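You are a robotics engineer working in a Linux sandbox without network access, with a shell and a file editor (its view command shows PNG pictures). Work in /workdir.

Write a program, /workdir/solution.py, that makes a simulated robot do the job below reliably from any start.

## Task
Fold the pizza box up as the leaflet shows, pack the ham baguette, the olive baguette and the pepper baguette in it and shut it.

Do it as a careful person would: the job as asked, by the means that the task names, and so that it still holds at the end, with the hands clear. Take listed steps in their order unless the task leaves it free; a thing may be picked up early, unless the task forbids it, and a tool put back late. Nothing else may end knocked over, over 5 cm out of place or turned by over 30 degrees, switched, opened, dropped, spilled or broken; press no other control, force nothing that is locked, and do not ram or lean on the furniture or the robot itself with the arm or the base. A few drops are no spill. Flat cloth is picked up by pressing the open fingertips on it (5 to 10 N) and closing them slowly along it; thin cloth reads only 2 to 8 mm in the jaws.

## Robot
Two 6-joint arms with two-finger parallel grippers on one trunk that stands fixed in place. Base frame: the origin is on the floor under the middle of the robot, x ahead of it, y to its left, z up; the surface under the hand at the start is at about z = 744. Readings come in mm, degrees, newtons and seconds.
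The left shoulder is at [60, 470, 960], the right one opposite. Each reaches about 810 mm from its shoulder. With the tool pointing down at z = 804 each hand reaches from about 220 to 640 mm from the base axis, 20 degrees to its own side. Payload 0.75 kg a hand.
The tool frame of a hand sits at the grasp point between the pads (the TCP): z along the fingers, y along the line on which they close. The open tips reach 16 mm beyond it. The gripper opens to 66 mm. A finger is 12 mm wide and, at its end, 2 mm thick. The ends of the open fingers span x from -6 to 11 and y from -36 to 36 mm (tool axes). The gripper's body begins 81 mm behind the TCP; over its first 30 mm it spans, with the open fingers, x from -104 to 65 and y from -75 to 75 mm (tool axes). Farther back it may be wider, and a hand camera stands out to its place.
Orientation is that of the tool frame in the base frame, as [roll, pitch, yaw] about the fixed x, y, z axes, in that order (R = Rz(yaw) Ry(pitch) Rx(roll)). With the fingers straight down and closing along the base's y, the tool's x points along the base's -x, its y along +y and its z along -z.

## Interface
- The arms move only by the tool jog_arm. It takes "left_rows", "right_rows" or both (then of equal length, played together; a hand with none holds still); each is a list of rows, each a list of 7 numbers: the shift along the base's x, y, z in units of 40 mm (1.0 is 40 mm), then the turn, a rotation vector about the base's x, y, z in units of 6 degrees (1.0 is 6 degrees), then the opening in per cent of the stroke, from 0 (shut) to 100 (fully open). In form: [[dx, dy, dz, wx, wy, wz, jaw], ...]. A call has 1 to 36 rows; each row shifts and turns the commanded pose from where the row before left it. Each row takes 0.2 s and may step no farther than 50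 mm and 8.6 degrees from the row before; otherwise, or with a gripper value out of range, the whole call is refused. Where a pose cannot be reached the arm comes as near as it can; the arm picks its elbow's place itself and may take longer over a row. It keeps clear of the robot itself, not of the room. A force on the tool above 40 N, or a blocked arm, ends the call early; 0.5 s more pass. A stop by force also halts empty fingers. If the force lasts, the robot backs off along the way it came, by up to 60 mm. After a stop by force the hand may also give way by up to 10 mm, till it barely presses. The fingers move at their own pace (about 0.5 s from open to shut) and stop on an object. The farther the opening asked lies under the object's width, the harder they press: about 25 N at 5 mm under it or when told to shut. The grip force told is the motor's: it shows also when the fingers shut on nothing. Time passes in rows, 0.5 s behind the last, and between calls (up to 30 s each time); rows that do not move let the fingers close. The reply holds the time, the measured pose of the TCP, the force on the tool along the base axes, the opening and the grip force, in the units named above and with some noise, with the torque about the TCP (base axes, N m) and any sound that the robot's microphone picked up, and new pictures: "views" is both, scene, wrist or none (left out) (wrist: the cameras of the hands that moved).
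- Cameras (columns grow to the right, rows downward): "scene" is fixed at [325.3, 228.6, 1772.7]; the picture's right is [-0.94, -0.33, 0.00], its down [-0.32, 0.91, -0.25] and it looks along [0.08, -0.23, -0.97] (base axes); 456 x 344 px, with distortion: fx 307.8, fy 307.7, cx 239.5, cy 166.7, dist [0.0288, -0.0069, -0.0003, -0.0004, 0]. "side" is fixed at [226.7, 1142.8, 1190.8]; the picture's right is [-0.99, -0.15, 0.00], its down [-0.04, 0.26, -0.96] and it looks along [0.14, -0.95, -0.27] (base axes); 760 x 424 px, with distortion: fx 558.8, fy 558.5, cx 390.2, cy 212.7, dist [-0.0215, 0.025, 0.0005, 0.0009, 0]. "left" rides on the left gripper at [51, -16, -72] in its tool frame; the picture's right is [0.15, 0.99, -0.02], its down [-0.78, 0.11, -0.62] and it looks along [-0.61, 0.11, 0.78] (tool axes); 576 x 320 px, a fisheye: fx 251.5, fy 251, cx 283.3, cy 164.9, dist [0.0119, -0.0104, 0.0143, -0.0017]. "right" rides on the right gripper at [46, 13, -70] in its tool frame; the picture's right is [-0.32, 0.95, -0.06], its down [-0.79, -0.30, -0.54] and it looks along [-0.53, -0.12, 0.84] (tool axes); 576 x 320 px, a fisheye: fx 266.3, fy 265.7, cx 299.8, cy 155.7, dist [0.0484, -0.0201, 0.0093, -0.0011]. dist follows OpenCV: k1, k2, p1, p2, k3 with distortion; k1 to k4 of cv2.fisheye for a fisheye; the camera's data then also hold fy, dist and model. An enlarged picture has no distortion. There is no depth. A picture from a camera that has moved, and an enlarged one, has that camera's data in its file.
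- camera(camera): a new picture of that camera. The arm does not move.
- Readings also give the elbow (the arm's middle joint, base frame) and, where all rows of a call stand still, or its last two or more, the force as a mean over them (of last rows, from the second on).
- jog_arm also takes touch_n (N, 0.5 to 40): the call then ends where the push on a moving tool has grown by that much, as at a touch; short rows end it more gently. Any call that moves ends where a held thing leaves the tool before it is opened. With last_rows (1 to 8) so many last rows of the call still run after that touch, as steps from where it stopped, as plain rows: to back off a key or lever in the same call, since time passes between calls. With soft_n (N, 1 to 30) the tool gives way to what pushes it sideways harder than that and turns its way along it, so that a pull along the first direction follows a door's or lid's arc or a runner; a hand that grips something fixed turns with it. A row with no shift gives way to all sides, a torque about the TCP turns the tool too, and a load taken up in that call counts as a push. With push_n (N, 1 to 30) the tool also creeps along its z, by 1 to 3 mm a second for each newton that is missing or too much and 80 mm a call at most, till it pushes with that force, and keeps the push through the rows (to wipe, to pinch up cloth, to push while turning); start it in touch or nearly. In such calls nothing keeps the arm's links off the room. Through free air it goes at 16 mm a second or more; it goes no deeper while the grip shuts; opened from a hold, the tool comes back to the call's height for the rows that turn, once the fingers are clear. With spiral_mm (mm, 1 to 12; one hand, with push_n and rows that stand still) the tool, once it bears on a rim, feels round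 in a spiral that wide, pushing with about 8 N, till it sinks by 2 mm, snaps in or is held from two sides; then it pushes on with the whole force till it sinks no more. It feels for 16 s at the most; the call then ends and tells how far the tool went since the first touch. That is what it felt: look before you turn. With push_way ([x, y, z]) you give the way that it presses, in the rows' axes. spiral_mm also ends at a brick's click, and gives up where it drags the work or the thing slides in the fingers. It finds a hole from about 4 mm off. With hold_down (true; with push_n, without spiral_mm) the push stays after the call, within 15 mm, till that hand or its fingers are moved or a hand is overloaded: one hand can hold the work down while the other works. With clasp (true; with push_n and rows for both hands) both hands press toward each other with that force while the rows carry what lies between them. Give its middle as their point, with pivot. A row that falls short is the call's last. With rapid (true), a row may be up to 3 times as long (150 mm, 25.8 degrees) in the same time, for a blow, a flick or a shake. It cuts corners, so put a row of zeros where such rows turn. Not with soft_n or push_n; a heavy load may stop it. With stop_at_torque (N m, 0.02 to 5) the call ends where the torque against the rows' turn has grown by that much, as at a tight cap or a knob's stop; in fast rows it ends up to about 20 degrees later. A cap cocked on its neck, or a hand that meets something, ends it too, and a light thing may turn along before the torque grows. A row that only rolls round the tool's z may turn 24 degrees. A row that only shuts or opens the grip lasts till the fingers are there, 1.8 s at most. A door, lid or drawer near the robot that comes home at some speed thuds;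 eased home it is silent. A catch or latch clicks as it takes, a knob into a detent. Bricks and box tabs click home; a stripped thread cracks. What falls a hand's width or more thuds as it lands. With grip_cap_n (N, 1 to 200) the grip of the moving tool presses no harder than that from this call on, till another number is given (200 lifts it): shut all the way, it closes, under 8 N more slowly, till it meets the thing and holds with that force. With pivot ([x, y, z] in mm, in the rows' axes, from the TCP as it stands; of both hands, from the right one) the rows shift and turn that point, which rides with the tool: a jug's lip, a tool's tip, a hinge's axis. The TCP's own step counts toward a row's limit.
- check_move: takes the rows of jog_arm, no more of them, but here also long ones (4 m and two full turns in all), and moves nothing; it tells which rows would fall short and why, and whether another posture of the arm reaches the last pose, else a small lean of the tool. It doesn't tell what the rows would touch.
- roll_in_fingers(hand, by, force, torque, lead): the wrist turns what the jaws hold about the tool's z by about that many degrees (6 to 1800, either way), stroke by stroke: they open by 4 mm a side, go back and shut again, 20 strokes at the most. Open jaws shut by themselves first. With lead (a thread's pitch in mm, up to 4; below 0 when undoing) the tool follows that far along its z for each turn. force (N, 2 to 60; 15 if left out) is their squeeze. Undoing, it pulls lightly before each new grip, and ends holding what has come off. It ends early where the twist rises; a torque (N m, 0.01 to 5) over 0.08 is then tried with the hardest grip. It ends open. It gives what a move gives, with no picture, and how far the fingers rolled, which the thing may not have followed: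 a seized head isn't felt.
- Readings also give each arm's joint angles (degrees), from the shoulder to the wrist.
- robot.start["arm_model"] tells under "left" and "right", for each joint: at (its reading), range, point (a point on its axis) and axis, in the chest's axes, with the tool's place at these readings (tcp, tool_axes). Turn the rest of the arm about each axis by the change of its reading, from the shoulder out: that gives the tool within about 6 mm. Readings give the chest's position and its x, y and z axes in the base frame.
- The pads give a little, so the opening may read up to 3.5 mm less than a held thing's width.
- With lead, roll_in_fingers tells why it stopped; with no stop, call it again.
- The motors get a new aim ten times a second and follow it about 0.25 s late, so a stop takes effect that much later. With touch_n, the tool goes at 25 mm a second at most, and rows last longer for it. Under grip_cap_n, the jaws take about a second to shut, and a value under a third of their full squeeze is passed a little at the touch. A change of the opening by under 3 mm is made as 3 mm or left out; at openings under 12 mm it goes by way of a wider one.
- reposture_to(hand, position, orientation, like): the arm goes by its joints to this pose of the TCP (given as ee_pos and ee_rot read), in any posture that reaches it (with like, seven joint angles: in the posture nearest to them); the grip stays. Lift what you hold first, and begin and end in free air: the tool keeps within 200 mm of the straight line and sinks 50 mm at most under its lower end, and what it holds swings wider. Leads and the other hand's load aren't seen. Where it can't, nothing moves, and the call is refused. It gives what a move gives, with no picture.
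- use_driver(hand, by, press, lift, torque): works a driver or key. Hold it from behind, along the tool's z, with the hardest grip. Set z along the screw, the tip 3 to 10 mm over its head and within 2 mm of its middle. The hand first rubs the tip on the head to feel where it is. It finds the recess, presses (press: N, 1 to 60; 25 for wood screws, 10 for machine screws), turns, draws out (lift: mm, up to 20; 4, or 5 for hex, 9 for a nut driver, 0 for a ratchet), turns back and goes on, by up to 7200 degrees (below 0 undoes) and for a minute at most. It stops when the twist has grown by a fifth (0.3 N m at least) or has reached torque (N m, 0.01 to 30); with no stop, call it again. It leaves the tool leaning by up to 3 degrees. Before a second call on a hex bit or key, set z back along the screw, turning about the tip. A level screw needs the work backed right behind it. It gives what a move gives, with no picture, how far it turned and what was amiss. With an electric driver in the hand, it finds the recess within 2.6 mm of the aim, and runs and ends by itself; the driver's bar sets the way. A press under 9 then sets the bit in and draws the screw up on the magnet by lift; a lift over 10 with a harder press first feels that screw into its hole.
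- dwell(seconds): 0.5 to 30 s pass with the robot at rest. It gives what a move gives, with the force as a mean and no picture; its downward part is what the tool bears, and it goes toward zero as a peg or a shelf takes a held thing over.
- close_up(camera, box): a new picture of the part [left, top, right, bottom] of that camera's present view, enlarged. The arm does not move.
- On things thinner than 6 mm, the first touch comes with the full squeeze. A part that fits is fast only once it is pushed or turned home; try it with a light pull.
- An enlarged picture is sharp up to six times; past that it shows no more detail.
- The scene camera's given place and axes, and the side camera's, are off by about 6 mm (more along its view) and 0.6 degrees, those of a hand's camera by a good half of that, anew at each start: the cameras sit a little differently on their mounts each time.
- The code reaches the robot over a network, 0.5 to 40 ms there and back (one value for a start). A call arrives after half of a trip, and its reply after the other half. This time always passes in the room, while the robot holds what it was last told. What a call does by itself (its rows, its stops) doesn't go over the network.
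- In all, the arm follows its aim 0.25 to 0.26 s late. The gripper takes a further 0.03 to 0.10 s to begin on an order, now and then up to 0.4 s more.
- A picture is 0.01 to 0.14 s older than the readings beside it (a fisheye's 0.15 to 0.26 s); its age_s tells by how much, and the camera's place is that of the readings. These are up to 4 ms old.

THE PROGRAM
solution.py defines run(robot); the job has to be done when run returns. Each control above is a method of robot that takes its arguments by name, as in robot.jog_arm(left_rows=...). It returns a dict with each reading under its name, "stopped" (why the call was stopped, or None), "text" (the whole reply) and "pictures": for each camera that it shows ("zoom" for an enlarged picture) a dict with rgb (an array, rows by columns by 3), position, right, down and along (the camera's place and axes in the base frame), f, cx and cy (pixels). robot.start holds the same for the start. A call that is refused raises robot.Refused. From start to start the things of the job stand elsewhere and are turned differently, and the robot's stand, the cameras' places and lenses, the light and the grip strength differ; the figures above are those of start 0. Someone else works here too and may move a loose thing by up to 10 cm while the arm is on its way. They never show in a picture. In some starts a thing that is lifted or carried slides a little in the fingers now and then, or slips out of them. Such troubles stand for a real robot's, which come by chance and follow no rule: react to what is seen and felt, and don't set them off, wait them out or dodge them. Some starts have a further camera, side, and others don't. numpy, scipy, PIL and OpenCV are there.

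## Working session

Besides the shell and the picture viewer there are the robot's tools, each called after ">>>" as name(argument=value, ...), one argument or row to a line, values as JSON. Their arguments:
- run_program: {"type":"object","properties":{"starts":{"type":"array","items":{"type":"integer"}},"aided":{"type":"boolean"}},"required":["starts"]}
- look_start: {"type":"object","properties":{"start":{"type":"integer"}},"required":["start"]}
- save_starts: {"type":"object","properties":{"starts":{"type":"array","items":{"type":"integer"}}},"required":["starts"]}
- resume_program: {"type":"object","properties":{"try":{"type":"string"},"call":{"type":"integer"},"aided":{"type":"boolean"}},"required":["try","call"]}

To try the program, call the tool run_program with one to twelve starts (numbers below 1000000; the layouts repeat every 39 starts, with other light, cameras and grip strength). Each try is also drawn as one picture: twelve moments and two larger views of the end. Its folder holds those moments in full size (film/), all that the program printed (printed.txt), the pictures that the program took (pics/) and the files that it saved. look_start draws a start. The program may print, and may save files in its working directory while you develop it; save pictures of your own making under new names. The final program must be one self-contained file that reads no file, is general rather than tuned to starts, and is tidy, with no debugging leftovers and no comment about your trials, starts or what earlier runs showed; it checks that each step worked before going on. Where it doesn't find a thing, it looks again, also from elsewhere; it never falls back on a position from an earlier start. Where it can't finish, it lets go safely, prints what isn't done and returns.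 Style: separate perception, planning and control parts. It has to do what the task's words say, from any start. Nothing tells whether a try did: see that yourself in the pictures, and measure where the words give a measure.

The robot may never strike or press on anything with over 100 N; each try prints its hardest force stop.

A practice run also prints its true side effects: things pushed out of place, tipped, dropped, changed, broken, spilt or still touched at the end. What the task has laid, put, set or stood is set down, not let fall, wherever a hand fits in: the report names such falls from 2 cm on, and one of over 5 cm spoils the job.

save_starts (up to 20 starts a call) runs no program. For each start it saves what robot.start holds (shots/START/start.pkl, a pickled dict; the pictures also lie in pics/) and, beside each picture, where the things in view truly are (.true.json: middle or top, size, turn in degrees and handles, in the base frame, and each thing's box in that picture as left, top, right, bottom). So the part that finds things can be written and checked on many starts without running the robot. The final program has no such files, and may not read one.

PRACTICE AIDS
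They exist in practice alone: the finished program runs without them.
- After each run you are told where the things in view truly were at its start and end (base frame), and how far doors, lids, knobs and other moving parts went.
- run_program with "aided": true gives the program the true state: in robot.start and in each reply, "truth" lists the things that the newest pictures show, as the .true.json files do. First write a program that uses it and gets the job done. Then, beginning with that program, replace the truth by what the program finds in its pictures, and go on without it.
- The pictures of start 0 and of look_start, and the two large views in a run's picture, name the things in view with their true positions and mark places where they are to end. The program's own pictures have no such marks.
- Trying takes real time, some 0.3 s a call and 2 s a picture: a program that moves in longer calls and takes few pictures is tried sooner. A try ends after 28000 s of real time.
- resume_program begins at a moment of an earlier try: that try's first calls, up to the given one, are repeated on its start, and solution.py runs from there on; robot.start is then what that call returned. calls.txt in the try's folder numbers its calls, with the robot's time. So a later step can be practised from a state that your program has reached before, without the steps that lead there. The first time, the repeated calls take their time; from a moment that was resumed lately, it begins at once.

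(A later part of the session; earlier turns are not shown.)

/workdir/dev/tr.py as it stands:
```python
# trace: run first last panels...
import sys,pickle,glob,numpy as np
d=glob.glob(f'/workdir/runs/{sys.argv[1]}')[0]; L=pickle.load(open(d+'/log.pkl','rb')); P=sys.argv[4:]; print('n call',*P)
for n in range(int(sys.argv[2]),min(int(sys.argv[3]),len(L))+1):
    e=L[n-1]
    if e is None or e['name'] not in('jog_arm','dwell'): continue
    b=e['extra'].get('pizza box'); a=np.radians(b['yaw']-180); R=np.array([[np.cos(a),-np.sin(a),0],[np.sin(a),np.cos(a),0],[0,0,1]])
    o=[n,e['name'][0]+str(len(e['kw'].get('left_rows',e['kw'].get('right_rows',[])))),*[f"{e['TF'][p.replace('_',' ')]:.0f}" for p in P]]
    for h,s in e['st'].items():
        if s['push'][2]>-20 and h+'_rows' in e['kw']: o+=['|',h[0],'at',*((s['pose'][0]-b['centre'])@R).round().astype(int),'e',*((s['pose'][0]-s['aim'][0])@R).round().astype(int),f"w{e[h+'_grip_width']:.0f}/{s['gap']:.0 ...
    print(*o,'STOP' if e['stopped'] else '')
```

```bash
cd /workdir && ./part 061_start21 229 274 300 | grep -B1 -E "#" | sed 's/out of reach, approached as far as the arm can//' | cut -c1-130 | head -3; ./py dev/tr.py 061_start21 270 273 far_back_ear | cut -c1-150; ./mk dev/e20.py; ./dryall 6 7 10 15 17 18 21 26 2>&1 | tail -8 | cut -c1-150; grep -h "back ear P=1 " /tmp/dry/{17,21,26}.txt | cut -c1-110
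```

```text
238 s123/126 l50/59 r48/49 d -9 -2 -2 0 
 # 241 ["left hand : row 1 (row 1: the arm would meet the robot's body; short by 7 mm and 1 degrees)"]
--
n call far_back_ear
270 j5 -40 | l at -34 34 0 e 1 2 1 w64/66 g0 p 0 0 -6 
271 j1 -40 
272 j33 72 | r at 53 -102 21 e 3 -16 -4 w13/20 g0 p 0 0 0 STOP
273 j4 55 | l at -34 33 0 e 0 0 0 w64/66 g0 p 0 0 0 | r at 53 -103 21 e 0 -2 -1 w36/36 g0 p 0 0 0 
6: near:4.3 ear:2.3 ear:2.4 back:2.7 wing:4.9 |  702 s; cpu 43
7: near:1.9 far:3.3 far:3.4 back:1.8 wing:4.8 for_packing:2.6 |  685 s; cpu 35
10: near:5.7 ear:2.4 front:1.7 ear:3.0 wing:2.7 wing:4.7 for_packing:3.0 |  702 s; cpu 27
15: near:4.3 ear:1.9 wing:2.8 wing:4.8 for_packing:3.1 |  690 s; cpu 29
17: near:5.1 ear:2.2 ear:2.7 back:2.8 wing:2.8 wing:4.9 |  722 s; cpu 28
18: near:None far:3.2 near:5.7 ear:2.4 ear:2.5 wing:2.8 wing:4.8 for_packing:3.0 |  700 s; cpu 36
21: near:3.9 ear:1.9 back:2.1 wing:2.7 wing:4.7 |  695 s; cpu 32
26: near:7.1 near:7.1 near:6.3 ear:3.7 ear:3.4 ear:3.4 front:2.5 ear:2.4 wing:4.9 for_packing:7.1 for_packing:4.7 in_turn:3.8 |  715 s; cpu 56
 plan near back ear P=1 0.0s None
 plan far back ear P=1 0.4s 1.0 [324. -99.] -16 right sc0.0 [  94. -125.] hold [-60.  93.] [0. 0.]
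 plan near back ear P=1 0.0s None
 plan near back ear P=1 0.9s 1.2 [384. -51.] -16 right sc0.0 [ -94. -125.] hold [30. 93.] [0. 0.]
 plan near back ear P=1 0.4s 1.2 [367. -60.] -8 right sc0.0 [ -94. -125.] hold [30. 93.] [0. 0.]
 plan far back ear P=1 0.4s 0.8 [367. -60.] -8 right sc0.1 [  94. -125.] hold [-60.  93.] [0. 0.]
 plan near back ear P=1 0.4s 1.2 [367. -60.] -8 right sc0.0 [ -94. -125.] hold [30. 93.] [0. 0.]
 plan near back ear P=1 0.0s None
 plan far back ear P=1 0.3s 0.8 [ 305. -131.] 7 right sc0.1 [  94. -125.] hold [-60.  93.] [0. 0.]
 plan near back ear P=1 0.0s None
 plan near back ear P=1 0.4s 1.1 [ 341. -107.] 7 right sc0.0 [ -94. -125.] hold [60. 93.] [0. 0.]
```

```bash
cd /workdir && ./dryall 28 29 30 31 33 35 36 38 2>&1 | tail -8 | cut -c1-150; grep -L "folded, packed" /tmp/dry/{10,17,21,26,28,29,30,31,33,35,36,38}.txt; ./mk dev/e20.py
```

```text
28: near:4.7 ear:2.0 back:1.7 wing:4.7 for_packing:2.8 |  693 s; cpu 40
29: near:5.4 ear:3.1 ear:3.3 front:1.8 front:2.7 ear:2.8 wing:4.8 for_packing:5.1 in_turn:3.7 |  723 s; cpu 34
30: near:4.2 ear:2.4 ear:2.8 front:2.3 front:2.7 ear:2.6 wing:2.7 wing:4.8 for_packing:3.9 in_turn:3.4 |  735 s; cpu 50
31: near:6.3 near:6.3 ear:2.8 ear:2.6 ear:3.0 front:1.7 front:2.5 ear:2.8 wing:4.9 for_packing:4.4 |  708 s; cpu 49
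33: far:3.0 ear:2.0 front:1.8 front:2.4 ear:2.4 wing:5.2 |  710 s; cpu 37
35: far:3.5 front:2.0 ear:2.1 wing:4.0 in_turn:3.5 |  677 s; cpu 39
36: near:4.2 ear:2.1 front:1.7 ear:3.1 wing:4.7 for_packing:3.1 |  709 s; cpu 32
38: near:3.5 ear:1.9 front:1.4 wing:2.9 wing:4.8 |  702 s; cpu 33
```

>>> run_program(
  starts=[10,17,60,65,28,29,30,31,33,35,36,38],
  aided=true,
)

```text
start 10: the program ran to its end; ended at 1133 s after 644 calls; force stops 0; side effects: none; picture: runs/062_start10/film.png
truly, at the start (base frame, mm): pizza box middle [315.0, -209.0, 745.0], turned 171.0 degrees; ham baguette middle [318.0, 188.0, 758.0], turned 86.0 degrees; pizza box inside top [315.0, -211.0, 746.0], turned 171.0 degrees; olive baguette middle [404.0, 149.0, 758.0], turned 69.0 degrees; pepper baguette middle [474.0, 121.0, 758.0], turned -90.0 degrees; pizza box left side middle [429.0, -227.0, 745.0], turned to 0.0 degrees (shut 90.0, open 0.0); pizza box front wall middle [335.0, -90.0, 745.0], turned to -0.0 degrees (shut 90.0, open 0.0); pizza box left front ear middle [449.0, -107.0, 745.0], turned to -0.0 degrees (shut 90.0, open 0.0); pizza box wall top middle [339.0, -63.0, 745.0], turned to -0.0 degrees (shut 90.0, open 0.0); pizza box back wall middle [296.0, -328.0, 745.0], turned to -0.0 degrees (shut 90.0, open 0.0); pizza box left back ear middle [410.0, -346.0, 745.0], turned to 0.0 degrees (shut 90.0, open 0.0); pizza box right side middle [201.0, -190.0, 745.0], turned to 0.0 degrees (shut 90.0, open 0.0); pizza box inner wall middle [344.0, -36.0, 745.0], turned to 0.0 degrees (shut 90.0, open 0.0); leaflet middle [627.0, -237.0, 876.0], turned -95.0 degrees; baking tray middle [390.0, 152.0, 749.0], turned 70.0 degrees; pizza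 box right front ear middle [221.0, -69.0, 745.0], turned to -0.0 degrees (shut 90.0, open 0.0)
truly, at the end (base frame, mm): pizza box middle [296.0, -42.0, 745.0], turned 177.0 degrees; ham baguette middle [293.0, 12.0, 756.0], turned 177.0 degrees; pizza box inside top [296.0, -44.0, 746.0], turned 177.0 degrees; olive baguette middle [295.0, -45.0, 756.0], turned -3.0 degrees; pepper baguette middle [289.0, -104.0, 756.0], turned -3.0 degrees; leaflet middle [627.0, -237.0, 876.0], turned -95.0 degrees; pizza box left back ear middle [356.0, -139.0, 769.0], turned to 89.4 degrees (shut 90.0, open 0.0); baking tray middle [393.0, 152.0, 749.0], turned 70.0 degrees; pizza box back wall middle [291.0, -140.0, 769.0], turned to 87.9 degrees (shut 90.0, open 0.0); pizza box left lid wing middle [381.0, -51.0, 772.0], turned to 96.1 degrees (shut 90.0, open 0.0); pizza box wall top middle [302.0, 51.0, 793.0], turned to 81.3 degrees (shut 90.0, open 0.0); pizza box left side middle [388.0, -48.0, 769.0], turned to 89.5 degrees (shut 90.0, open 0.0); pizza box lid middle [296.0, -49.0, 791.0], turned to 93.1 degrees (shut 90.0, open 0.0); pizza box left front ear middle [364.0, 47.0, 769.0], turned to 89.6 degrees (shut 90.0, open 0.0); pizza box front wall middle [302.0, 54.0, 769.0], turned to 89.5 degrees (shut 90.0, open 0.0)
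truly, parts that move: pizza box left side turns from 90 (shut) to 0 (open) degrees: 0 at the start, 0 to 158.6 on the way, 89.5 at the end; pizza box front wall turns from 90 (shut) to 0 (open) degrees: -0 at the start, -0 to 91.3 on the way, 89.5 at the end; pizza box left front ear turns from 90 (shut) to 0 (open) degrees: -0 at the start, -71.4 to 144.7 on the way, 89.6 at the end; pizza box wall top turns from 90 (shut) to 0 (open) degrees: -0 at the start, -0 to 98.1 on the way, 81.3 at the end; pizza box back wall turns from 90 (shut) to 0 (open) degrees: -0 at the start, -1 to 90.5 on the way, 87.9 at the end; pizza box left back ear turns from 90 (shut) to 0 (open) degrees: 0 at the start, -71.3 to 150.8 on the way, 89.4 at the end; pizza box right side turns from 90 (shut) to 0 (open) degrees: 0 at the start, 0 to 146.2 on the way, 89.3 at the end; pizza box inner wall turns from 90 (shut) to 0 (open) degrees: 0 at the start, 0 to 106.6 on the way, 97.8 at the end

start 17: the program ran to its end; ended at 1811 s after 1056 calls; force stops 3, the hardest at 49 N; side effects: none; picture: runs/062_start17/film.png
truly, at the start (base frame, mm): pizza box middle [300.0, -99.0, 747.0], turned 173.0 degrees; ham baguette middle [395.0, 303.0, 760.0], turned 19.0 degrees; pizza box inside top [299.0, -101.0, 749.0], turned 173.0 degrees; olive baguette middle [455.0, 191.0, 760.0], turned 31.0 degrees; pepper baguette middle [427.0, 250.0, 760.0], turned 8.0 degrees; baking tray middle [427.0, 250.0, 751.0], turned 30.0 degrees; pizza box inner wall middle [321.0, 74.0, 747.0], turned to 0.0 degrees (shut 90.0, open 0.0); pizza box front wall middle [314.0, 20.0, 747.0], turned to -0.0 degrees (shut 90.0, open 0.0); pizza box wall top middle [318.0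, 48.0, 747.0], turned to -0.0 degrees (shut 90.0, open 0.0); pizza box right side middle [185.0, -85.0, 747.0], turned to 0.0 degrees (shut 90.0, open 0.0); pizza box right front ear middle [200.0, 36.0, 747.0], turned to -0.0 degrees (shut 90.0, open 0.0); pizza box left side middle [414.0, -114.0, 747.0], turned to 0.0 degrees (shut 90.0, open 0.0); pizza box left front ear middle [429.0, 8.0, 747.0], turned to -0.0 degrees (shut 90.0, open 0.0); pizza box back wall middle [285.0, -219.0, 747.0], turned to -0.0 degrees (shut 90.0, open 0.0); pizza box right back ear middle [170.0, -205.0, 747.0], turned to 0.0 degrees (shut 90.0, open 0.0); pizza box left back ear middle [399.0, -233.0, 747.0], turned to 0.0 degrees (shut 90.0, open 0.0)
truly, at the end (base frame, mm): pizza box middle [407.0, -2.0, 747.0], turned 174.0 degrees; ham baguette middle [411.0, 53.0, 759.0], turned -7.0 degrees; pizza box inside top [407.0, -3.0, 749.0], turned 174.0 degrees; olive baguette middle [404.0, -7.0, 759.0], turned -8.0 degrees; pepper baguette middle [394.0, -70.0, 759.0], turned -6.0 degrees; pizza box lid flap middle [387.0, -205.0, 962.0], turned to 50.9 degrees (shut 90.0, open 0.0); pizza box lid middle [390.0, -173.0, 863.0], turned to 20.6 degrees (shut 90.0, open 0.0); pizza box left lid wing middle [484.0, -168.0, 873.0], turned to 71.6 degrees (shut 90.0, open 0.0); pizza box right lid wing middle [306.0, -149.0, 874.0], turned to 92.9 degrees (shut 90.0, open 0.0); baking tray middle [428.0, 250.0, 751.0], turned 30.0 degrees; leaflet middle [622.0, -175.0, 879.0], turned -107.0 degrees; pizza box back wall middle [396.0, -115.0, 764.0], turned to 43.3 degrees (shut 90.0, open 0.0); pizza box wall top middle [417.0, 91.0, 796.0], turned to 79.9 degrees (shut 90.0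, open 0.0); pizza box left back ear middle [463.0, -103.0, 772.0], turned to 86.1 degrees (shut 90.0, open 0.0); pizza box front wall middle [417.0, 95.0, 772.0], turned to 89.5 degrees (shut 90.0, open 0.0); pizza box right front ear middle [355.0, 98.0, 772.0], turned to 89.6 degrees (shut 90.0, open 0.0)
truly, parts that move: pizza box inner wall turns from 90 (shut) to 0 (open) degrees: 0 at the start, 0 to 109.1 on the way, 99.1 at the end; pizza box front wall turns from 90 (shut) to 0 (open) degrees: -0 at the start, -0 to 90.5 on the way, 89.5 at the end; pizza box wall top turns from 90 (shut) to 0 (open) degrees: -0 at the start, -0 to 97.7 on the way, 79.9 at the end; pizza box right side turns from 90 (shut) to 0 (open) degrees: 0 at the start, 0 to 149.7 on the way, 89.2 at the end; pizza box right front ear turns from 90 (shut) to 0 (open) degrees: -0 at the start, -40.5 to 134.9 on the way, 89.6 at the end; pizza box left side turns from 90 (shut) to 0 (open) degrees: 0 at the start, 0 to 159.1 on the way, 88.6 at the end; pizza box left front ear turns from 90 (shut) to 0 (open) degrees: -0 at the start, -73 to 138.8 on the way, 89.9 at the end; pizza box back wall turns from 90 (shut) to 0 (open) degrees: -0 at the start, -0.7 to 90.7 on the way, 43.3 at the end

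start 60: the program ran to its end; ended at 999 s after 586 calls; force stops 2, the hardest at 45 N; side effects: none; picture: runs/062_start60/film.png
truly, at the start (base frame, mm): pizza box middle [355.0, -60.0, 748.0], turned 172.0 degrees; ham baguette middle [499.0, 243.0, 760.0], turned -113.0 degrees; pizza box inside top [355.0, -62.0, 749.0], turned 172.0 degrees; olive baguette middle [333.0, 329.0, 760.0], turned 86.0 degrees; pepper baguette middle [428.0, 274.0, 760.0], turned -122.0 degrees; baking tray middle [415.0, 285.0, 751.0], turned -119.0 degrees; pizza box inner wall middle [381.0, 113.0, 748.0], turned to 0.0 degrees (shut 90.0, open 0.0); pizza box wall top middle [377.0, 87.0, 748.0], turned to -0.0 degrees (shut 90.0, open 0.0); pizza box right side middle [241.0, -43.0, 748.0], turned to 0.0 degrees (shut 90.0, open 0.0); pizza box front wall middle [373.0, 60.0, 748.0], turned to -0.0 degrees (shut 90.0, open 0.0); pizza box right front ear middle [259.0, 78.0, 748.0], turned to -0.0 degrees (shut 90.0, open 0.0); pizza box right back ear middle [223.0, -162.0, 748.0], turned to 0.0 degrees (shut 90.0, open 0.0); pizza box back wall middle [337.0, -179.0, 748.0], turned to -0.0 degrees (shut 90.0, open 0.0); pizza box left front ear middle [487.0, 44.0, 748.0], turned to -0.0 degrees (shut 90.0, open 0.0); pizza box left side middle [469.0, -77.0, 748.0], turned to 0.0 degrees (shut 90.0, open 0.0); pizza box left back ear middle [451.0, -196.0, 748.0], turned to 0.0 degrees (shut 90.0, open 0.0)
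truly, at the end (base frame, mm): pizza box middle [393.0, -50.0, 748.0], turned 163.0 degrees; ham baguette middle [415.0, 1.0, 759.0], turned 160.0 degrees; pizza box inside top [393.0, -52.0, 749.0], turned 163.0 degrees; olive baguette middle [396.0, -52.0, 759.0], turned 158.0 degrees; pepper baguette middle [372.0, -115.0, 759.0], turned 162.0 degrees; baking tray middle [417.0, 284.0, 751.0], turned -119.0 degrees; pizza box left back ear middle [428.0, -159.0, 772.0], turned to 89.5 degrees (shut 90.0, open 0.0); pizza box back wall middle [365.0, -143.0, 772.0], turned to 88.8 degrees (shut 90.0, open 0.0); leaflet middle [659.0, -186.0, 879.0], turned -106.0 degrees; pizza box right back ear middle [304.0, -121.0, 772.0], turned to 89.5 degrees (shut 90.0, open 0.0); pizza box left lid wing middle [476.0, -78.0, 775.0], turned to 90.0 degrees (shut 90.0, open 0.0); pizza box lid middle [392.0, -56.0, 794.0], turned to 92.3 degrees (shut 90.0, open 0.0); pizza box left side middle [481.0, -77.0, 772.0], turned to 89.3 degrees (shut 90.0, open 0.0); pizza box wall top middle [420.0, 39.0, 796.0], turned to 80.2 degrees (shut 90.0, open 0.0); pizza box right front ear middle [360.0, 57.0, 772.0], turned to 89.6 degrees (shut 90.0, open 0.0); pizza box front wall middle [421.0, 42.0, 772.0], turned to 89.5 degrees (shut 90.0, open 0.0)
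truly, parts that move: pizza box inner wall turns from 90 (shut) to 0 (open) degrees: 0 at the start, 0 to 109.1 on the way, 98.8 at the end; pizza box wall top turns from 90 (shut) to 0 (open) degrees: -0 at the start, -0 to 98.6 on the way, 80.2 at the end; pizza box right side turns from 90 (shut) to 0 (open) degrees: 0 at the start, 0 to 146.7 on the way, 89.3 at the end; pizza box front wall turns from 90 (shut) to 0 (open) degrees: -0 at the start, -0 to 90.7 on the way, 89.5 at the end; pizza box right front ear turns from 90 (shut) to 0 (open) degrees: -0 at the start, -27.9 to 134 on the way, 89.6 at the end; pizza box right back ear turns from 90 (shut) to 0 (open) degrees: 0 at the start, -27.9 to 141.3 on the way, 89.5 at the end; pizza box back wall turns from 90 (shut) to 0 (open) degrees: -0 at the start, -0.5 to 90.5 on the way, 88.8 at the end; pizza box left front ear turns from 90 (shut) to 0 (open) degrees: -0 at the start, -72.3 to 140.7 on the way, 89.6 at the end

start 65: the program ran to its end; ended at 1153 s after 660 calls; force stops 0; side effects: none; picture: runs/062_start65/film.png
truly, at the start (base frame, mm): pizza box middle [317.0, -203.0, 747.0], turned 169.0 degrees; ham baguette middle [319.0, 189.0, 759.0], turned 2.0 degrees; pizza box inside top [316.0, -204.0, 748.0], turned 169.0 degrees; olive baguette middle [353.0, 249.0, 759.0], turned -175.0 degrees; pepper baguette middle [305.0, 92.0, 759.0], turned 7.0 degrees; baking tray middle [322.0, 174.0, 751.0], turned 165.0 degrees; pizza box left side middle [430.0, -226.0, 747.0], turned to 0.0 degrees (shut 90.0, open 0.0); pizza box left front ear middle [454.0, -106.0, 747.0], turned to -0.0 degrees (shut 90.0, open 0.0); pizza box front wall middle [340.0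, -84.0, 747.0], turned to -0.0 degrees (shut 90.0, open 0.0); pizza box wall top middle [346.0, -58.0, 747.0], turned to -0.0 degrees (shut 90.0, open 0.0); pizza box inner wall middle [351.0, -31.0, 747.0], turned to 0.0 degrees (shut 90.0, open 0.0); leaflet middle [627.0, -153.0, 878.0], turned -92.0 degrees; pizza box left back ear middle [406.0, -343.0, 747.0], turned to 0.0 degrees (shut 90.0, open 0.0); pizza box back wall middle [293.0, -321.0, 747.0], turned to -0.0 degrees (shut 90.0, open 0.0); pizza box right side middle [203.0, -180.0, 747.0], turned to 0.0 degrees (shut 90.0, open 0.0); pizza box right front ear middle [228.0, -60.0, 747.0], turned to -0.0 degrees (shut 90.0, open 0.0)
truly, at the end (base frame, mm): pizza box middle [420.0, -42.0, 747.0], turned 176.0 degrees; ham baguette middle [417.0, 12.0, 758.0], turned -4.0 degrees; pizza box inside top [420.0, -44.0, 748.0], turned 176.0 degrees; olive baguette middle [418.0, -45.0, 758.0], turned 174.0 degrees; pepper baguette middle [412.0, -106.0, 758.0], turned -3.0 degrees; pizza box back wall middle [413.0, -139.0, 771.0], turned to 88.2 degrees (shut 90.0, open 0.0); baking tray middle [329.0, 191.0, 751.0], turned 171.0 degrees; pizza box left back ear middle [478.0, -140.0, 771.0], turned to 89.5 degrees (shut 90.0, open 0.0); leaflet middle [627.0, -153.0, 878.0], turned -92.0 degrees; pizza box lid middle [420.0, -49.0, 794.0], turned to 92.4 degrees (shut 90.0, open 0.0); pizza box wall top middle [427.0, 51.0, 796.0], turned to 80.9 degrees (shut 90.0, open 0.0); pizza box left lid wing middle [505.0, -52.0, 775.0], turned to 93.6 degrees (shut 90.0, open 0.0); pizza box front wall middle [427.0, 54.0, 771.0], turned to 89.5 degrees (shut 90.0, open 0.0); pizza box right front ear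 middle [364.0, 56.0, 771.0], turned to 89.6 degrees (shut 90.0, open 0.0); pizza box inner wall middle [427.0, 47.0, 772.0], turned to 98.2 degrees (shut 90.0, open 0.0); pizza box left side middle [511.0, -49.0, 771.0], turned to 89.7 degrees (shut 90.0, open 0.0)
truly, parts that move: pizza box left side turns from 90 (shut) to 0 (open) degrees: 0 at the start, 0 to 147.2 on the way, 89.7 at the end; pizza box left front ear turns from 90 (shut) to 0 (open) degrees: -0 at the start, -29.2 to 118.2 on the way, 89.6 at the end; pizza box front wall turns from 90 (shut) to 0 (open) degrees: -0 at the start, -0 to 90.8 on the way, 89.5 at the end; pizza box wall top turns from 90 (shut) to 0 (open) degrees: -0 at the start, -0.1 to 97.9 on the way, 80.9 at the end; pizza box inner wall turns from 90 (shut) to 0 (open) degrees: 0 at the start, 0 to 109.6 on the way, 98.2 at the end; pizza box left back ear turns from 90 (shut) to 0 (open) degrees: 0 at the start, -29.2 to 147.8 on the way, 89.5 at the end; pizza box back wall turns from 90 (shut) to 0 (open) degrees: -0 at the start, -0.4 to 90.5 on the way, 88.2 at the end; pizza box right side turns from 90 (shut) to 0 (open) degrees: 0 at the start, 0 to 147.1 on the way, 89.2 at the end

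start 28: the program ran to its end; ended at 1070 s after 603 calls; force stops 0; side effects: none; picture: runs/062_start28/film.png
truly, at the start (base frame, mm): pizza box middle [365.0, -66.0, 735.0], turned -148.0 degrees; ham baguette middle [434.0, 386.0, 748.0], turned 149.0 degrees; pizza box inside top [366.0, -67.0, 736.0], turned -148.0 degrees; olive baguette middle [388.0, 319.0, 748.0], turned 135.0 degrees; pepper baguette middle [352.0, 235.0, 748.0], turned -19.0 degrees; baking tray middle [389.0, 308.0, 739.0], turned 145.0 degrees; pizza box front wall middle [301.0, 37.0, 735.0], turned to -0.0 degrees (shut 90.0, open 0.0); pizza box wall top middle [287.0, 60.0, 735.0], turned to -0.0 degrees (shut 90.0, open 0.0); pizza box right front ear middle [202.0, -23.0, 735.0], turned to -0.0 degrees (shut 90.0, open 0.0); pizza box right side middle [267.0, -127.0, 735.0], turned to 0.0 degrees (shut 90.0, open 0.0); pizza box inner wall middle [272.0, 83.0, 735.0], turned to 0.0 degrees (shut 90.0, open 0.0); pizza box left front ear middle [398.0, 99.0, 735.0], turned to -0.0 degrees (shut 90.0, open 0.0); pizza box left side middle [463.0, -5.0, 735.0], turned to 0.0 degrees (shut 90.0, open 0.0); pizza box back wall middle [429.0, -168.0, 735.0], turned to -0.0 degrees (shut 90.0, open 0.0); pizza box right back ear middle [330.0, -229.0, 735.0], turned to 0.0 degrees (shut 90.0, open 0.0); pizza box left back ear middle [526.0, -107.0, 735.0], turned to 0.0 degrees (shut 90.0, open 0.0)
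truly, at the end (base frame, mm): pizza box middle [346.0, -15.0, 735.0], turned -168.0 degrees; ham baguette middle [333.0, 35.0, 747.0], turned -168.0 degrees; pizza box inside top [346.0, -16.0, 736.0], turned -168.0 degrees; olive baguette middle [341.0, -14.0, 747.0], turned -168.0 degrees; pepper baguette middle [357.0, -77.0, 747.0], turned 11.0 degrees; baking tray middle [388.0, 305.0, 739.0], turned 145.0 degrees; pizza box back wall middle [367.0, -110.0, 759.0], turned to 87.5 degrees (shut 90.0, open 0.0); pizza box right back ear middle [303.0, -120.0, 759.0], turned to 89.4 degrees (shut 90.0, open 0.0); pizza box left back ear middle [429.0, -92.0, 759.0], turned to 89.6 degrees (shut 90.0, open 0.0); pizza box left front ear middle [387.0, 90.0, 759.0], turned to 89.6 degrees (shut 90.0, open 0.0); pizza box wall top middle [326.0, 77.0, 784.0], turned to 80.2 degrees (shut 90.0, open 0.0); pizza box front wall middle [325.0, 80.0, 759.0], turned to 89.5 degrees (shut 90.0, open 0.0); pizza box inner wall middle [327.0, 73.0, 761.0], turned to 98.8 degrees (shut 90.0, open 0.0); pizza box lid flap middle [328.0, 69.0, 759.0], turned to 85.8 degrees (shut 90.0, open 0.0)
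truly, parts that move: pizza box front wall turns from 90 (shut) to 0 (open) degrees: -0 at the start, -0 to 91.1 on the way, 89.5 at the end; pizza box wall top turns from 90 (shut) to 0 (open) degrees: -0 at the start, -0 to 98.1 on the way, 80.2 at the end; pizza box right front ear turns from 90 (shut) to 0 (open) degrees: -0 at the start, -29.9 to 132.5 on the way, 89.6 at the end; pizza box right side turns from 90 (shut) to 0 (open) degrees: 0 at the start, 0 to 147.2 on the way, 89.5 at the end; pizza box inner wall turns from 90 (shut) to 0 (open) degrees: 0 at the start, 0 to 109.3 on the way, 98.8 at the end; pizza box left front ear turns from 90 (shut) to 0 (open) degrees: -0 at the start, -22.5 to 144.2 on the way, 89.6 at the end; pizza box left side turns from 90 (shut) to 0 (open) degrees: 0 at the start, 0 to 144.3 on the way, 89.5 at the end; pizza box back wall turns from 90 (shut) to 0 (open) degrees: -0 at the start, -0.6 to 90.5 on the way, 87.5 at the end

start 29: the program ran to its end; ended at 1082 s after 630 calls; force stops 0; side effects: none; picture: runs/062_start29/film.png
truly, at the start (base frame, mm): pizza box middle [351.0, -195.0, 745.0], turned -180.0 degrees; ham baguette middle [412.0, 134.0, 758.0], turned 87.0 degrees; pizza box inside top [351.0, -197.0, 747.0], turned -180.0 degrees; olive baguette middle [495.0, 189.0, 758.0], turned 126.0 degrees; pepper baguette middle [345.0, 152.0, 758.0], turned 102.0 degrees; baking tray middle [423.0, 154.0, 750.0], turned -77.0 degrees; pizza box inner wall middle [350.0, -20.0, 745.0], turned to 0.0 degrees (shut 90.0, open 0.0); pizza box wall top middle [350.0, -47.0, 745.0], turned to -0.0 degrees (shut 90.0, open 0.0); pizza box front wall middle [350.0, -74.0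, 745.0], turned to -0.0 degrees (shut 90.0, open 0.0); pizza box right side middle [236.0, -196.0, 745.0], turned to 0.0 degrees (shut 90.0, open 0.0); pizza box right front ear middle [235.0, -74.0, 745.0], turned to -0.0 degrees (shut 90.0, open 0.0); pizza box left front ear middle [466.0, -72.0, 745.0], turned to -0.0 degrees (shut 90.0, open 0.0); pizza box left side middle [467.0, -194.0, 745.0], turned to 0.0 degrees (shut 90.0, open 0.0); pizza box back wall middle [352.0, -316.0, 745.0], turned to -0.0 degrees (shut 90.0, open 0.0); pizza box right back ear middle [237.0, -316.0, 745.0], turned to 0.0 degrees (shut 90.0, open 0.0); pizza box left back ear middle [468.0, -314.0, 745.0], turned to 0.0 degrees (shut 90.0, open 0.0)
truly, at the end (base frame, mm): pizza box middle [303.0, -74.0, 745.0], turned 178.0 degrees; ham baguette middle [309.0, -19.0, 757.0], turned -3.0 degrees; pizza box inside top [303.0, -76.0, 747.0], turned 178.0 degrees; olive baguette middle [303.0, -74.0, 757.0], turned 174.0 degrees; pepper baguette middle [296.0, -140.0, 757.0], turned 177.0 degrees; leaflet middle [648.0, -277.0, 877.0], turned -92.0 degrees; pizza box left back ear middle [365.0, -169.0, 770.0], turned to 89.6 degrees (shut 90.0, open 0.0); pizza box back wall middle [300.0, -171.0, 770.0], turned to 89.6 degrees (shut 90.0, open 0.0); baking tray middle [429.0, 154.0, 750.0], turned -77.0 degrees; pizza box right back ear middle [235.0, -165.0, 770.0], turned to 89.5 degrees (shut 90.0, open 0.0); pizza box left lid wing middle [388.0, -79.0, 772.0], turned to 95.3 degrees (shut 90.0, open 0.0); pizza box left side middle [395.0, -77.0, 770.0], turned to 89.4 degrees (shut 90.0, open 0.0); pizza box lid middle [303.0, -79.0, 791.0], turned to 91.9 degrees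 (shut 90.0, open 0.0)
truly, parts that move: pizza box inner wall turns from 90 (shut) to 0 (open) degrees: 0 at the start, 0 to 109.4 on the way, 98 at the end; pizza box wall top turns from 90 (shut) to 0 (open) degrees: -0 at the start, -0 to 98 on the way, 81.1 at the end; pizza box front wall turns from 90 (shut) to 0 (open) degrees: -0 at the start, -0 to 90.6 on the way, 89.5 at the end; pizza box right side turns from 90 (shut) to 0 (open) degrees: 0 at the start, 0 to 143.9 on the way, 89.3 at the end; pizza box right front ear turns from 90 (shut) to 0 (open) degrees: -0 at the start, -21.7 to 129.5 on the way, 89.6 at the end; pizza box left front ear turns from 90 (shut) to 0 (open) degrees: -0 at the start, -72.8 to 144.5 on the way, 89.6 at the end; pizza box left side turns from 90 (shut) to 0 (open) degrees: 0 at the start, 0 to 159.1 on the way, 89.4 at the end; pizza box back wall turns from 90 (shut) to 0 (open) degrees: -0 at the start, -0.5 to 90.5 on the way, 89.6 at the end

start 30: the program ran to its end; ended at 1008 s after 581 calls; force stops 2, the hardest at 40 N; side effects: none; picture: runs/062_start30/film.png
truly, at the start (base frame, mm): pizza box middle [440.0, -186.0, 746.0], turned 153.0 degrees; ham baguette middle [551.0, 200.0, 758.0], turned 104.0 degrees; pizza box inside top [439.0, -188.0, 748.0], turned 153.0 degrees; olive baguette middle [403.0, 149.0, 758.0], turned 120.0 degrees; pepper baguette middle [478.0, 185.0, 758.0], turned -76.0 degrees; pizza box right side middle [336.0, -135.0, 746.0], turned to 0.0 degrees (shut 90.0, open 0.0); baking tray middle [482.0, 181.0, 750.0], turned 109.0 degrees; pizza box right front ear middle [391.0, -25.0, 746.0], turned to -0.0 degrees (shut 90.0, open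 0.0); pizza box right back ear middle [283.0, -242.0, 746.0], turned to 0.0 degrees (shut 90.0, open 0.0); pizza box front wall middle [494.0, -78.0, 746.0], turned to -0.0 degrees (shut 90.0, open 0.0); pizza box back wall middle [386.0, -294.0, 746.0], turned to -0.0 degrees (shut 90.0, open 0.0); pizza box wall top middle [506.0, -54.0, 746.0], turned to -0.0 degrees (shut 90.0, open 0.0); pizza box inner wall middle [518.0, -30.0, 746.0], turned to 0.0 degrees (shut 90.0, open 0.0); pizza box left side middle [543.0, -238.0, 746.0], turned to 0.0 degrees (shut 90.0, open 0.0); pizza box right lid wing middle [238.0, -353.0, 746.0], turned to 0.0 degrees (shut 90.0, open 0.0); pizza box left front ear middle [598.0, -128.0, 746.0], turned to -0.0 degrees (shut 90.0, open 0.0)
truly, at the end (base frame, mm): pizza box middle [357.0, -86.0, 746.0], turned -169.0 degrees; ham baguette middle [551.0, 200.0, 758.0], turned 104.0 degrees; pizza box inside top [357.0, -88.0, 748.0], turned -169.0 degrees; olive baguette middle [401.0, 156.0, 758.0], turned 123.0 degrees; pepper baguette middle [478.0, 185.0, 758.0], turned -76.0 degrees; pizza box lid flap middle [421.0, -428.0, 746.0], turned to 0.3 degrees (shut 90.0, open 0.0); pizza box lid middle [400.0, -319.0, 746.0], turned to -0.0 degrees (shut 90.0, open 0.0); pizza box left lid wing middle [505.0, -302.0, 746.0], turned to 0.4 degrees (shut 90.0, open 0.0); pizza box right lid wing middle [297.0, -341.0, 746.0], turned to 0.5 degrees (shut 90.0, open 0.0); pizza box left back ear middle [478.0, -184.0, 770.0], turned to -19.7 degrees (shut 90.0, open 0.0); pizza box right back ear middle [285.0, -222.0, 770.0], turned to -2.3 degrees (shut 90.0, open 0.0); pizza box back wall middle [379.0, -205.0, 746.0], turned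 to 0.0 degrees (shut 90.0, open 0.0); baking tray middle [482.0, 181.0, 750.0], turned 109.0 degrees; leaflet middle [738.0, -284.0, 877.0], turned -106.0 degrees; pizza box left side middle [447.0, -69.0, 770.0], turned to 89.3 degrees (shut 90.0, open 0.0); pizza box right side middle [263.0, -104.0, 770.0], turned to 81.9 degrees (shut 90.0, open 0.0)
truly, parts that move: pizza box right side turns from 90 (shut) to 0 (open) degrees: 0 at the start, 0 to 142.3 on the way, 81.9 at the end; pizza box right front ear turns from 90 (shut) to 0 (open) degrees: -0 at the start, -16.9 to 143.1 on the way, 84.3 at the end; pizza box right back ear turns from 90 (shut) to 0 (open) degrees: 0 at the start, -16.9 to 0 on the way, -2.3 at the end; pizza box front wall turns from 90 (shut) to 0 (open) degrees: -0 at the start, -0 to 91.4 on the way, 52.5 at the end; pizza box back wall turns from 90 (shut) to 0 (open) degrees: -0 at the start, -0.8 to 5.1 on the way, 0 at the end; pizza box wall top turns from 90 (shut) to 0 (open) degrees: -0 at the start, -0 to 93.7 on the way, 42.4 at the end; pizza box inner wall turns from 90 (shut) to 0 (open) degrees: 0 at the start, 0 to 122.3 on the way, 68.7 at the end; pizza box left side turns from 90 (shut) to 0 (open) degrees: 0 at the start, 0 to 158.5 on the way, 89.3 at the end

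start 31: the program ran to its end; ended at 1035 s after 595 calls; force stops 1, the hardest at 40 N; side effects: none; picture: runs/062_start31/film.png
truly, at the start (base frame, mm): pizza box middle [327.0, -212.0, 749.0], turned 171.0 degrees; ham baguette middle [447.0, 264.0, 761.0], turned 122.0 degrees; pizza box inside top [326.0, -214.0, 750.0], turned 171.0 degrees; olive baguette middle [387.0, 106.0, 761.0], turned 154.0 degrees; pepper baguette middle [405.0, 164.0, 761.0], turned 146.0 degrees; baking tray middle [404.0, 184.0, 753.0], turned -19.0 degrees; pizza box front wall middle [346.0, -93.0, 749.0], turned to -0.0 degrees (shut 90.0, open 0.0); pizza box wall top middle [350.0, -66.0, 749.0], turned to -0.0 degrees (shut 90.0, open 0.0); pizza box inner wall middle [355.0, -39.0, 749.0], turned to 0.0 degrees (shut 90.0, open 0.0); pizza box right front ear middle [232.0, -73.0, 749.0], turned to -0.0 degrees (shut 90.0, open 0.0); pizza box left front ear middle [460.0, -110.0, 749.0], turned to -0.0 degrees (shut 90.0, open 0.0); pizza box right side middle [212.0, -194.0, 749.0], turned to 0.0 degrees (shut 90.0, open 0.0); pizza box left side middle [441.0, -231.0, 749.0], turned to 0.0 degrees (shut 90.0, open 0.0); pizza box back wall middle [307.0, -331.0, 749.0], turned to -0.0 degrees (shut 90.0, open 0.0); pizza box right back ear middle [193.0, -312.0, 749.0], turned to 0.0 degrees (shut 90.0, open 0.0); pizza box left back ear middle [421.0, -349.0, 749.0], turned to 0.0 degrees (shut 90.0, open 0.0)
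truly, at the end (base frame, mm): pizza box middle [316.0, -117.0, 749.0], turned 172.0 degrees; ham baguette middle [447.0, 264.0, 761.0], turned 122.0 degrees; pizza box inside top [316.0, -119.0, 750.0], turned 172.0 degrees; olive baguette middle [387.0, 106.0, 761.0], turned 154.0 degrees; pepper baguette middle [405.0, 164.0, 761.0], turned 146.0 degrees; leaflet middle [612.0, -377.0, 880.0], turned -91.0 degrees; pizza box left lid wing middle [389.0, -368.0, 749.0], turned to 0.7 degrees (shut 90.0, open 0.0); pizza box left back ear middle [404.0, -247.0, 773.0], turned to -28.2 degrees (shut 90.0, open 0.0); pizza box lid middle [284.0, -351.0, 749.0], turned to -0.0 degrees (shut 90.0, open 0.0); pizza box lid flap middle [270.0, -461.0, 749.0], turned to 0.0 degrees (shut 90.0, open 0.0); pizza box back wall middle [300.0, -237.0, 749.0], turned to 0.0 degrees (shut 90.0, open 0.0); baking tray middle [404.0, 184.0, 753.0], turned -19.0 degrees; pizza box right lid wing middle [179.0, -340.0, 749.0], turned to 0.1 degrees (shut 90.0, open 0.0); pizza box left side middle [407.0, -129.0, 773.0], turned to 89.8 degrees (shut 90.0, open 0.0); pizza box right back ear middle [203.0, -223.0, 772.0], turned to -9.1 degrees (shut 90.0, open 0.0); pizza box right side middle [223.0, -104.0, 773.0], turned to 85.5 degrees (shut 90.0, open 0.0)
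truly, parts that move: pizza box front wall turns from 90 (shut) to 0 (open) degrees: -0 at the start, -0 to 91.3 on the way, 52.2 at the end; pizza box wall top turns from 90 (shut) to 0 (open) degrees: -0 at the start, -0 to 98.9 on the way, 35.5 at the end; pizza box inner wall turns from 90 (shut) to 0 (open) degrees: 0 at the start, 0 to 122 on the way, 65 at the end; pizza box right front ear turns from 90 (shut) to 0 (open) degrees: -0 at the start, -25.9 to 146.4 on the way, 85.2 at the end; pizza box left front ear turns from 90 (shut) to 0 (open) degrees: -0 at the start, -70.2 to 128.2 on the way, 87.2 at the end; pizza box right side turns from 90 (shut) to 0 (open) degrees: 0 at the start, 0 to 147 on the way, 85.5 at the end; pizza box left side turns from 90 (shut) to 0 (open) degrees: 0 at the start, 0 to 158.3 on the way, 89.8 at the end; pizza box back wall turns from 90 (shut) to 0 (open) degrees: -0 at the start, -0.8 to 1.2 on the way, 0 at the end

start 33: the program ran to its end; ended at 1080 s after 631 calls; force stops 0; side effects: none; picture: runs/062_start33/film.png
truly, at the start (base frame, mm): pizza box middle [453.0, -127.0, 735.0], turned 173.0 degrees; ham baguette middle [530.0, 199.0, 748.0], turned -69.0 degrees; pizza box inside top [453.0, -129.0, 737.0], turned 173.0 degrees; olive baguette middle [374.0, 223.0, 748.0], turned 110.0 degrees; pepper baguette middle [435.0, 217.0, 748.0], turned -69.0 degrees; baking tray middle [448.0, 209.0, 739.0], turned -89.0 degrees; pizza box right side middle [339.0, -112.0, 735.0], turned to 0.0 degrees (shut 90.0, open 0.0); pizza box right front ear middle [355.0, 9.0, 735.0], turned to -0.0 degrees (shut 90.0, open 0.0); pizza box right back ear middle [323.0, -231.0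, 735.0], turned to 0.0 degrees (shut 90.0, open 0.0); pizza box inner wall middle [476.0, 46.0, 735.0], turned to 0.0 degrees (shut 90.0, open 0.0); pizza box front wall middle [469.0, -7.0, 735.0], turned to -0.0 degrees (shut 90.0, open 0.0); pizza box wall top middle [472.0, 20.0, 735.0], turned to -0.0 degrees (shut 90.0, open 0.0); pizza box back wall middle [438.0, -247.0, 735.0], turned to -0.0 degrees (shut 90.0, open 0.0); pizza box left side middle [568.0, -142.0, 735.0], turned to 0.0 degrees (shut 90.0, open 0.0); pizza box right lid wing middle [317.0, -351.0, 735.0], turned to 0.0 degrees (shut 90.0, open 0.0); pizza box left front ear middle [584.0, -21.0, 735.0], turned to -0.0 degrees (shut 90.0, open 0.0)
truly, at the end (base frame, mm): pizza box middle [364.0, -2.0, 735.0], turned -170.0 degrees; ham baguette middle [353.0, 50.0, 747.0], turned 10.0 degrees; pizza box inside top [364.0, -4.0, 737.0], turned -170.0 degrees; olive baguette middle [360.0, -4.0, 747.0], turned -169.0 degrees; pepper baguette middle [376.0, -66.0, 747.0], turned 10.0 degrees; baking tray middle [448.0, 209.0, 739.0], turned -89.0 degrees; leaflet middle [721.0, -295.0, 866.0], turned -83.0 degrees; pizza box wall top middle [347.0, 90.0, 784.0], turned to 80.1 degrees (shut 90.0, open 0.0); pizza box left front ear middle [409.0, 101.0, 760.0], turned to 89.6 degrees (shut 90.0, open 0.0); pizza box back wall middle [380.0, -97.0, 759.0], turned to 89.6 degrees (shut 90.0, open 0.0); pizza box front wall middle [347.0, 93.0, 759.0], turned to 89.5 degrees (shut 90.0, open 0.0); pizza box right back ear middle [316.0, -105.0, 760.0], turned to 90.4 degrees (shut 90.0, open 0.0); pizza box inner wall middle [348.0, 86.0, 761.0], turned to 99.0 degrees (shut 90.0, open 0.0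); pizza box left back ear middle [444.0, -83.0, 760.0], turned to 89.6 degrees (shut 90.0, open 0.0); pizza box lid flap middle [349.0, 83.0, 762.0], turned to 89.2 degrees (shut 90.0, open 0.0); pizza box right front ear middle [286.0, 79.0, 760.0], turned to 89.6 degrees (shut 90.0, open 0.0)
truly, parts that move: pizza box right side turns from 90 (shut) to 0 (open) degrees: 0 at the start, 0 to 145.7 on the way, 89.2 at the end; pizza box right front ear turns from 90 (shut) to 0 (open) degrees: -0 at the start, -26.8 to 134.2 on the way, 89.6 at the end; pizza box right back ear turns from 90 (shut) to 0 (open) degrees: 0 at the start, -26.7 to 155.5 on the way, 90.4 at the end; pizza box inner wall turns from 90 (shut) to 0 (open) degrees: 0 at the start, 0 to 109.3 on the way, 99 at the end; pizza box front wall turns from 90 (shut) to 0 (open) degrees: -0 at the start, -0 to 90.5 on the way, 89.5 at the end; pizza box wall top turns from 90 (shut) to 0 (open) degrees: -0 at the start, -0 to 98.1 on the way, 80.1 at the end; pizza box back wall turns from 90 (shut) to 0 (open) degrees: -0 at the start, -0.3 to 90.5 on the way, 89.6 at the end; pizza box left side turns from 90 (shut) to 0 (open) degrees: 0 at the start, 0 to 147.5 on the way, 89.2 at the end

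start 35: the program ran to its end; ended at 1208 s after 667 calls; force stops 0; side effects: none; picture: runs/062_start35/film.png
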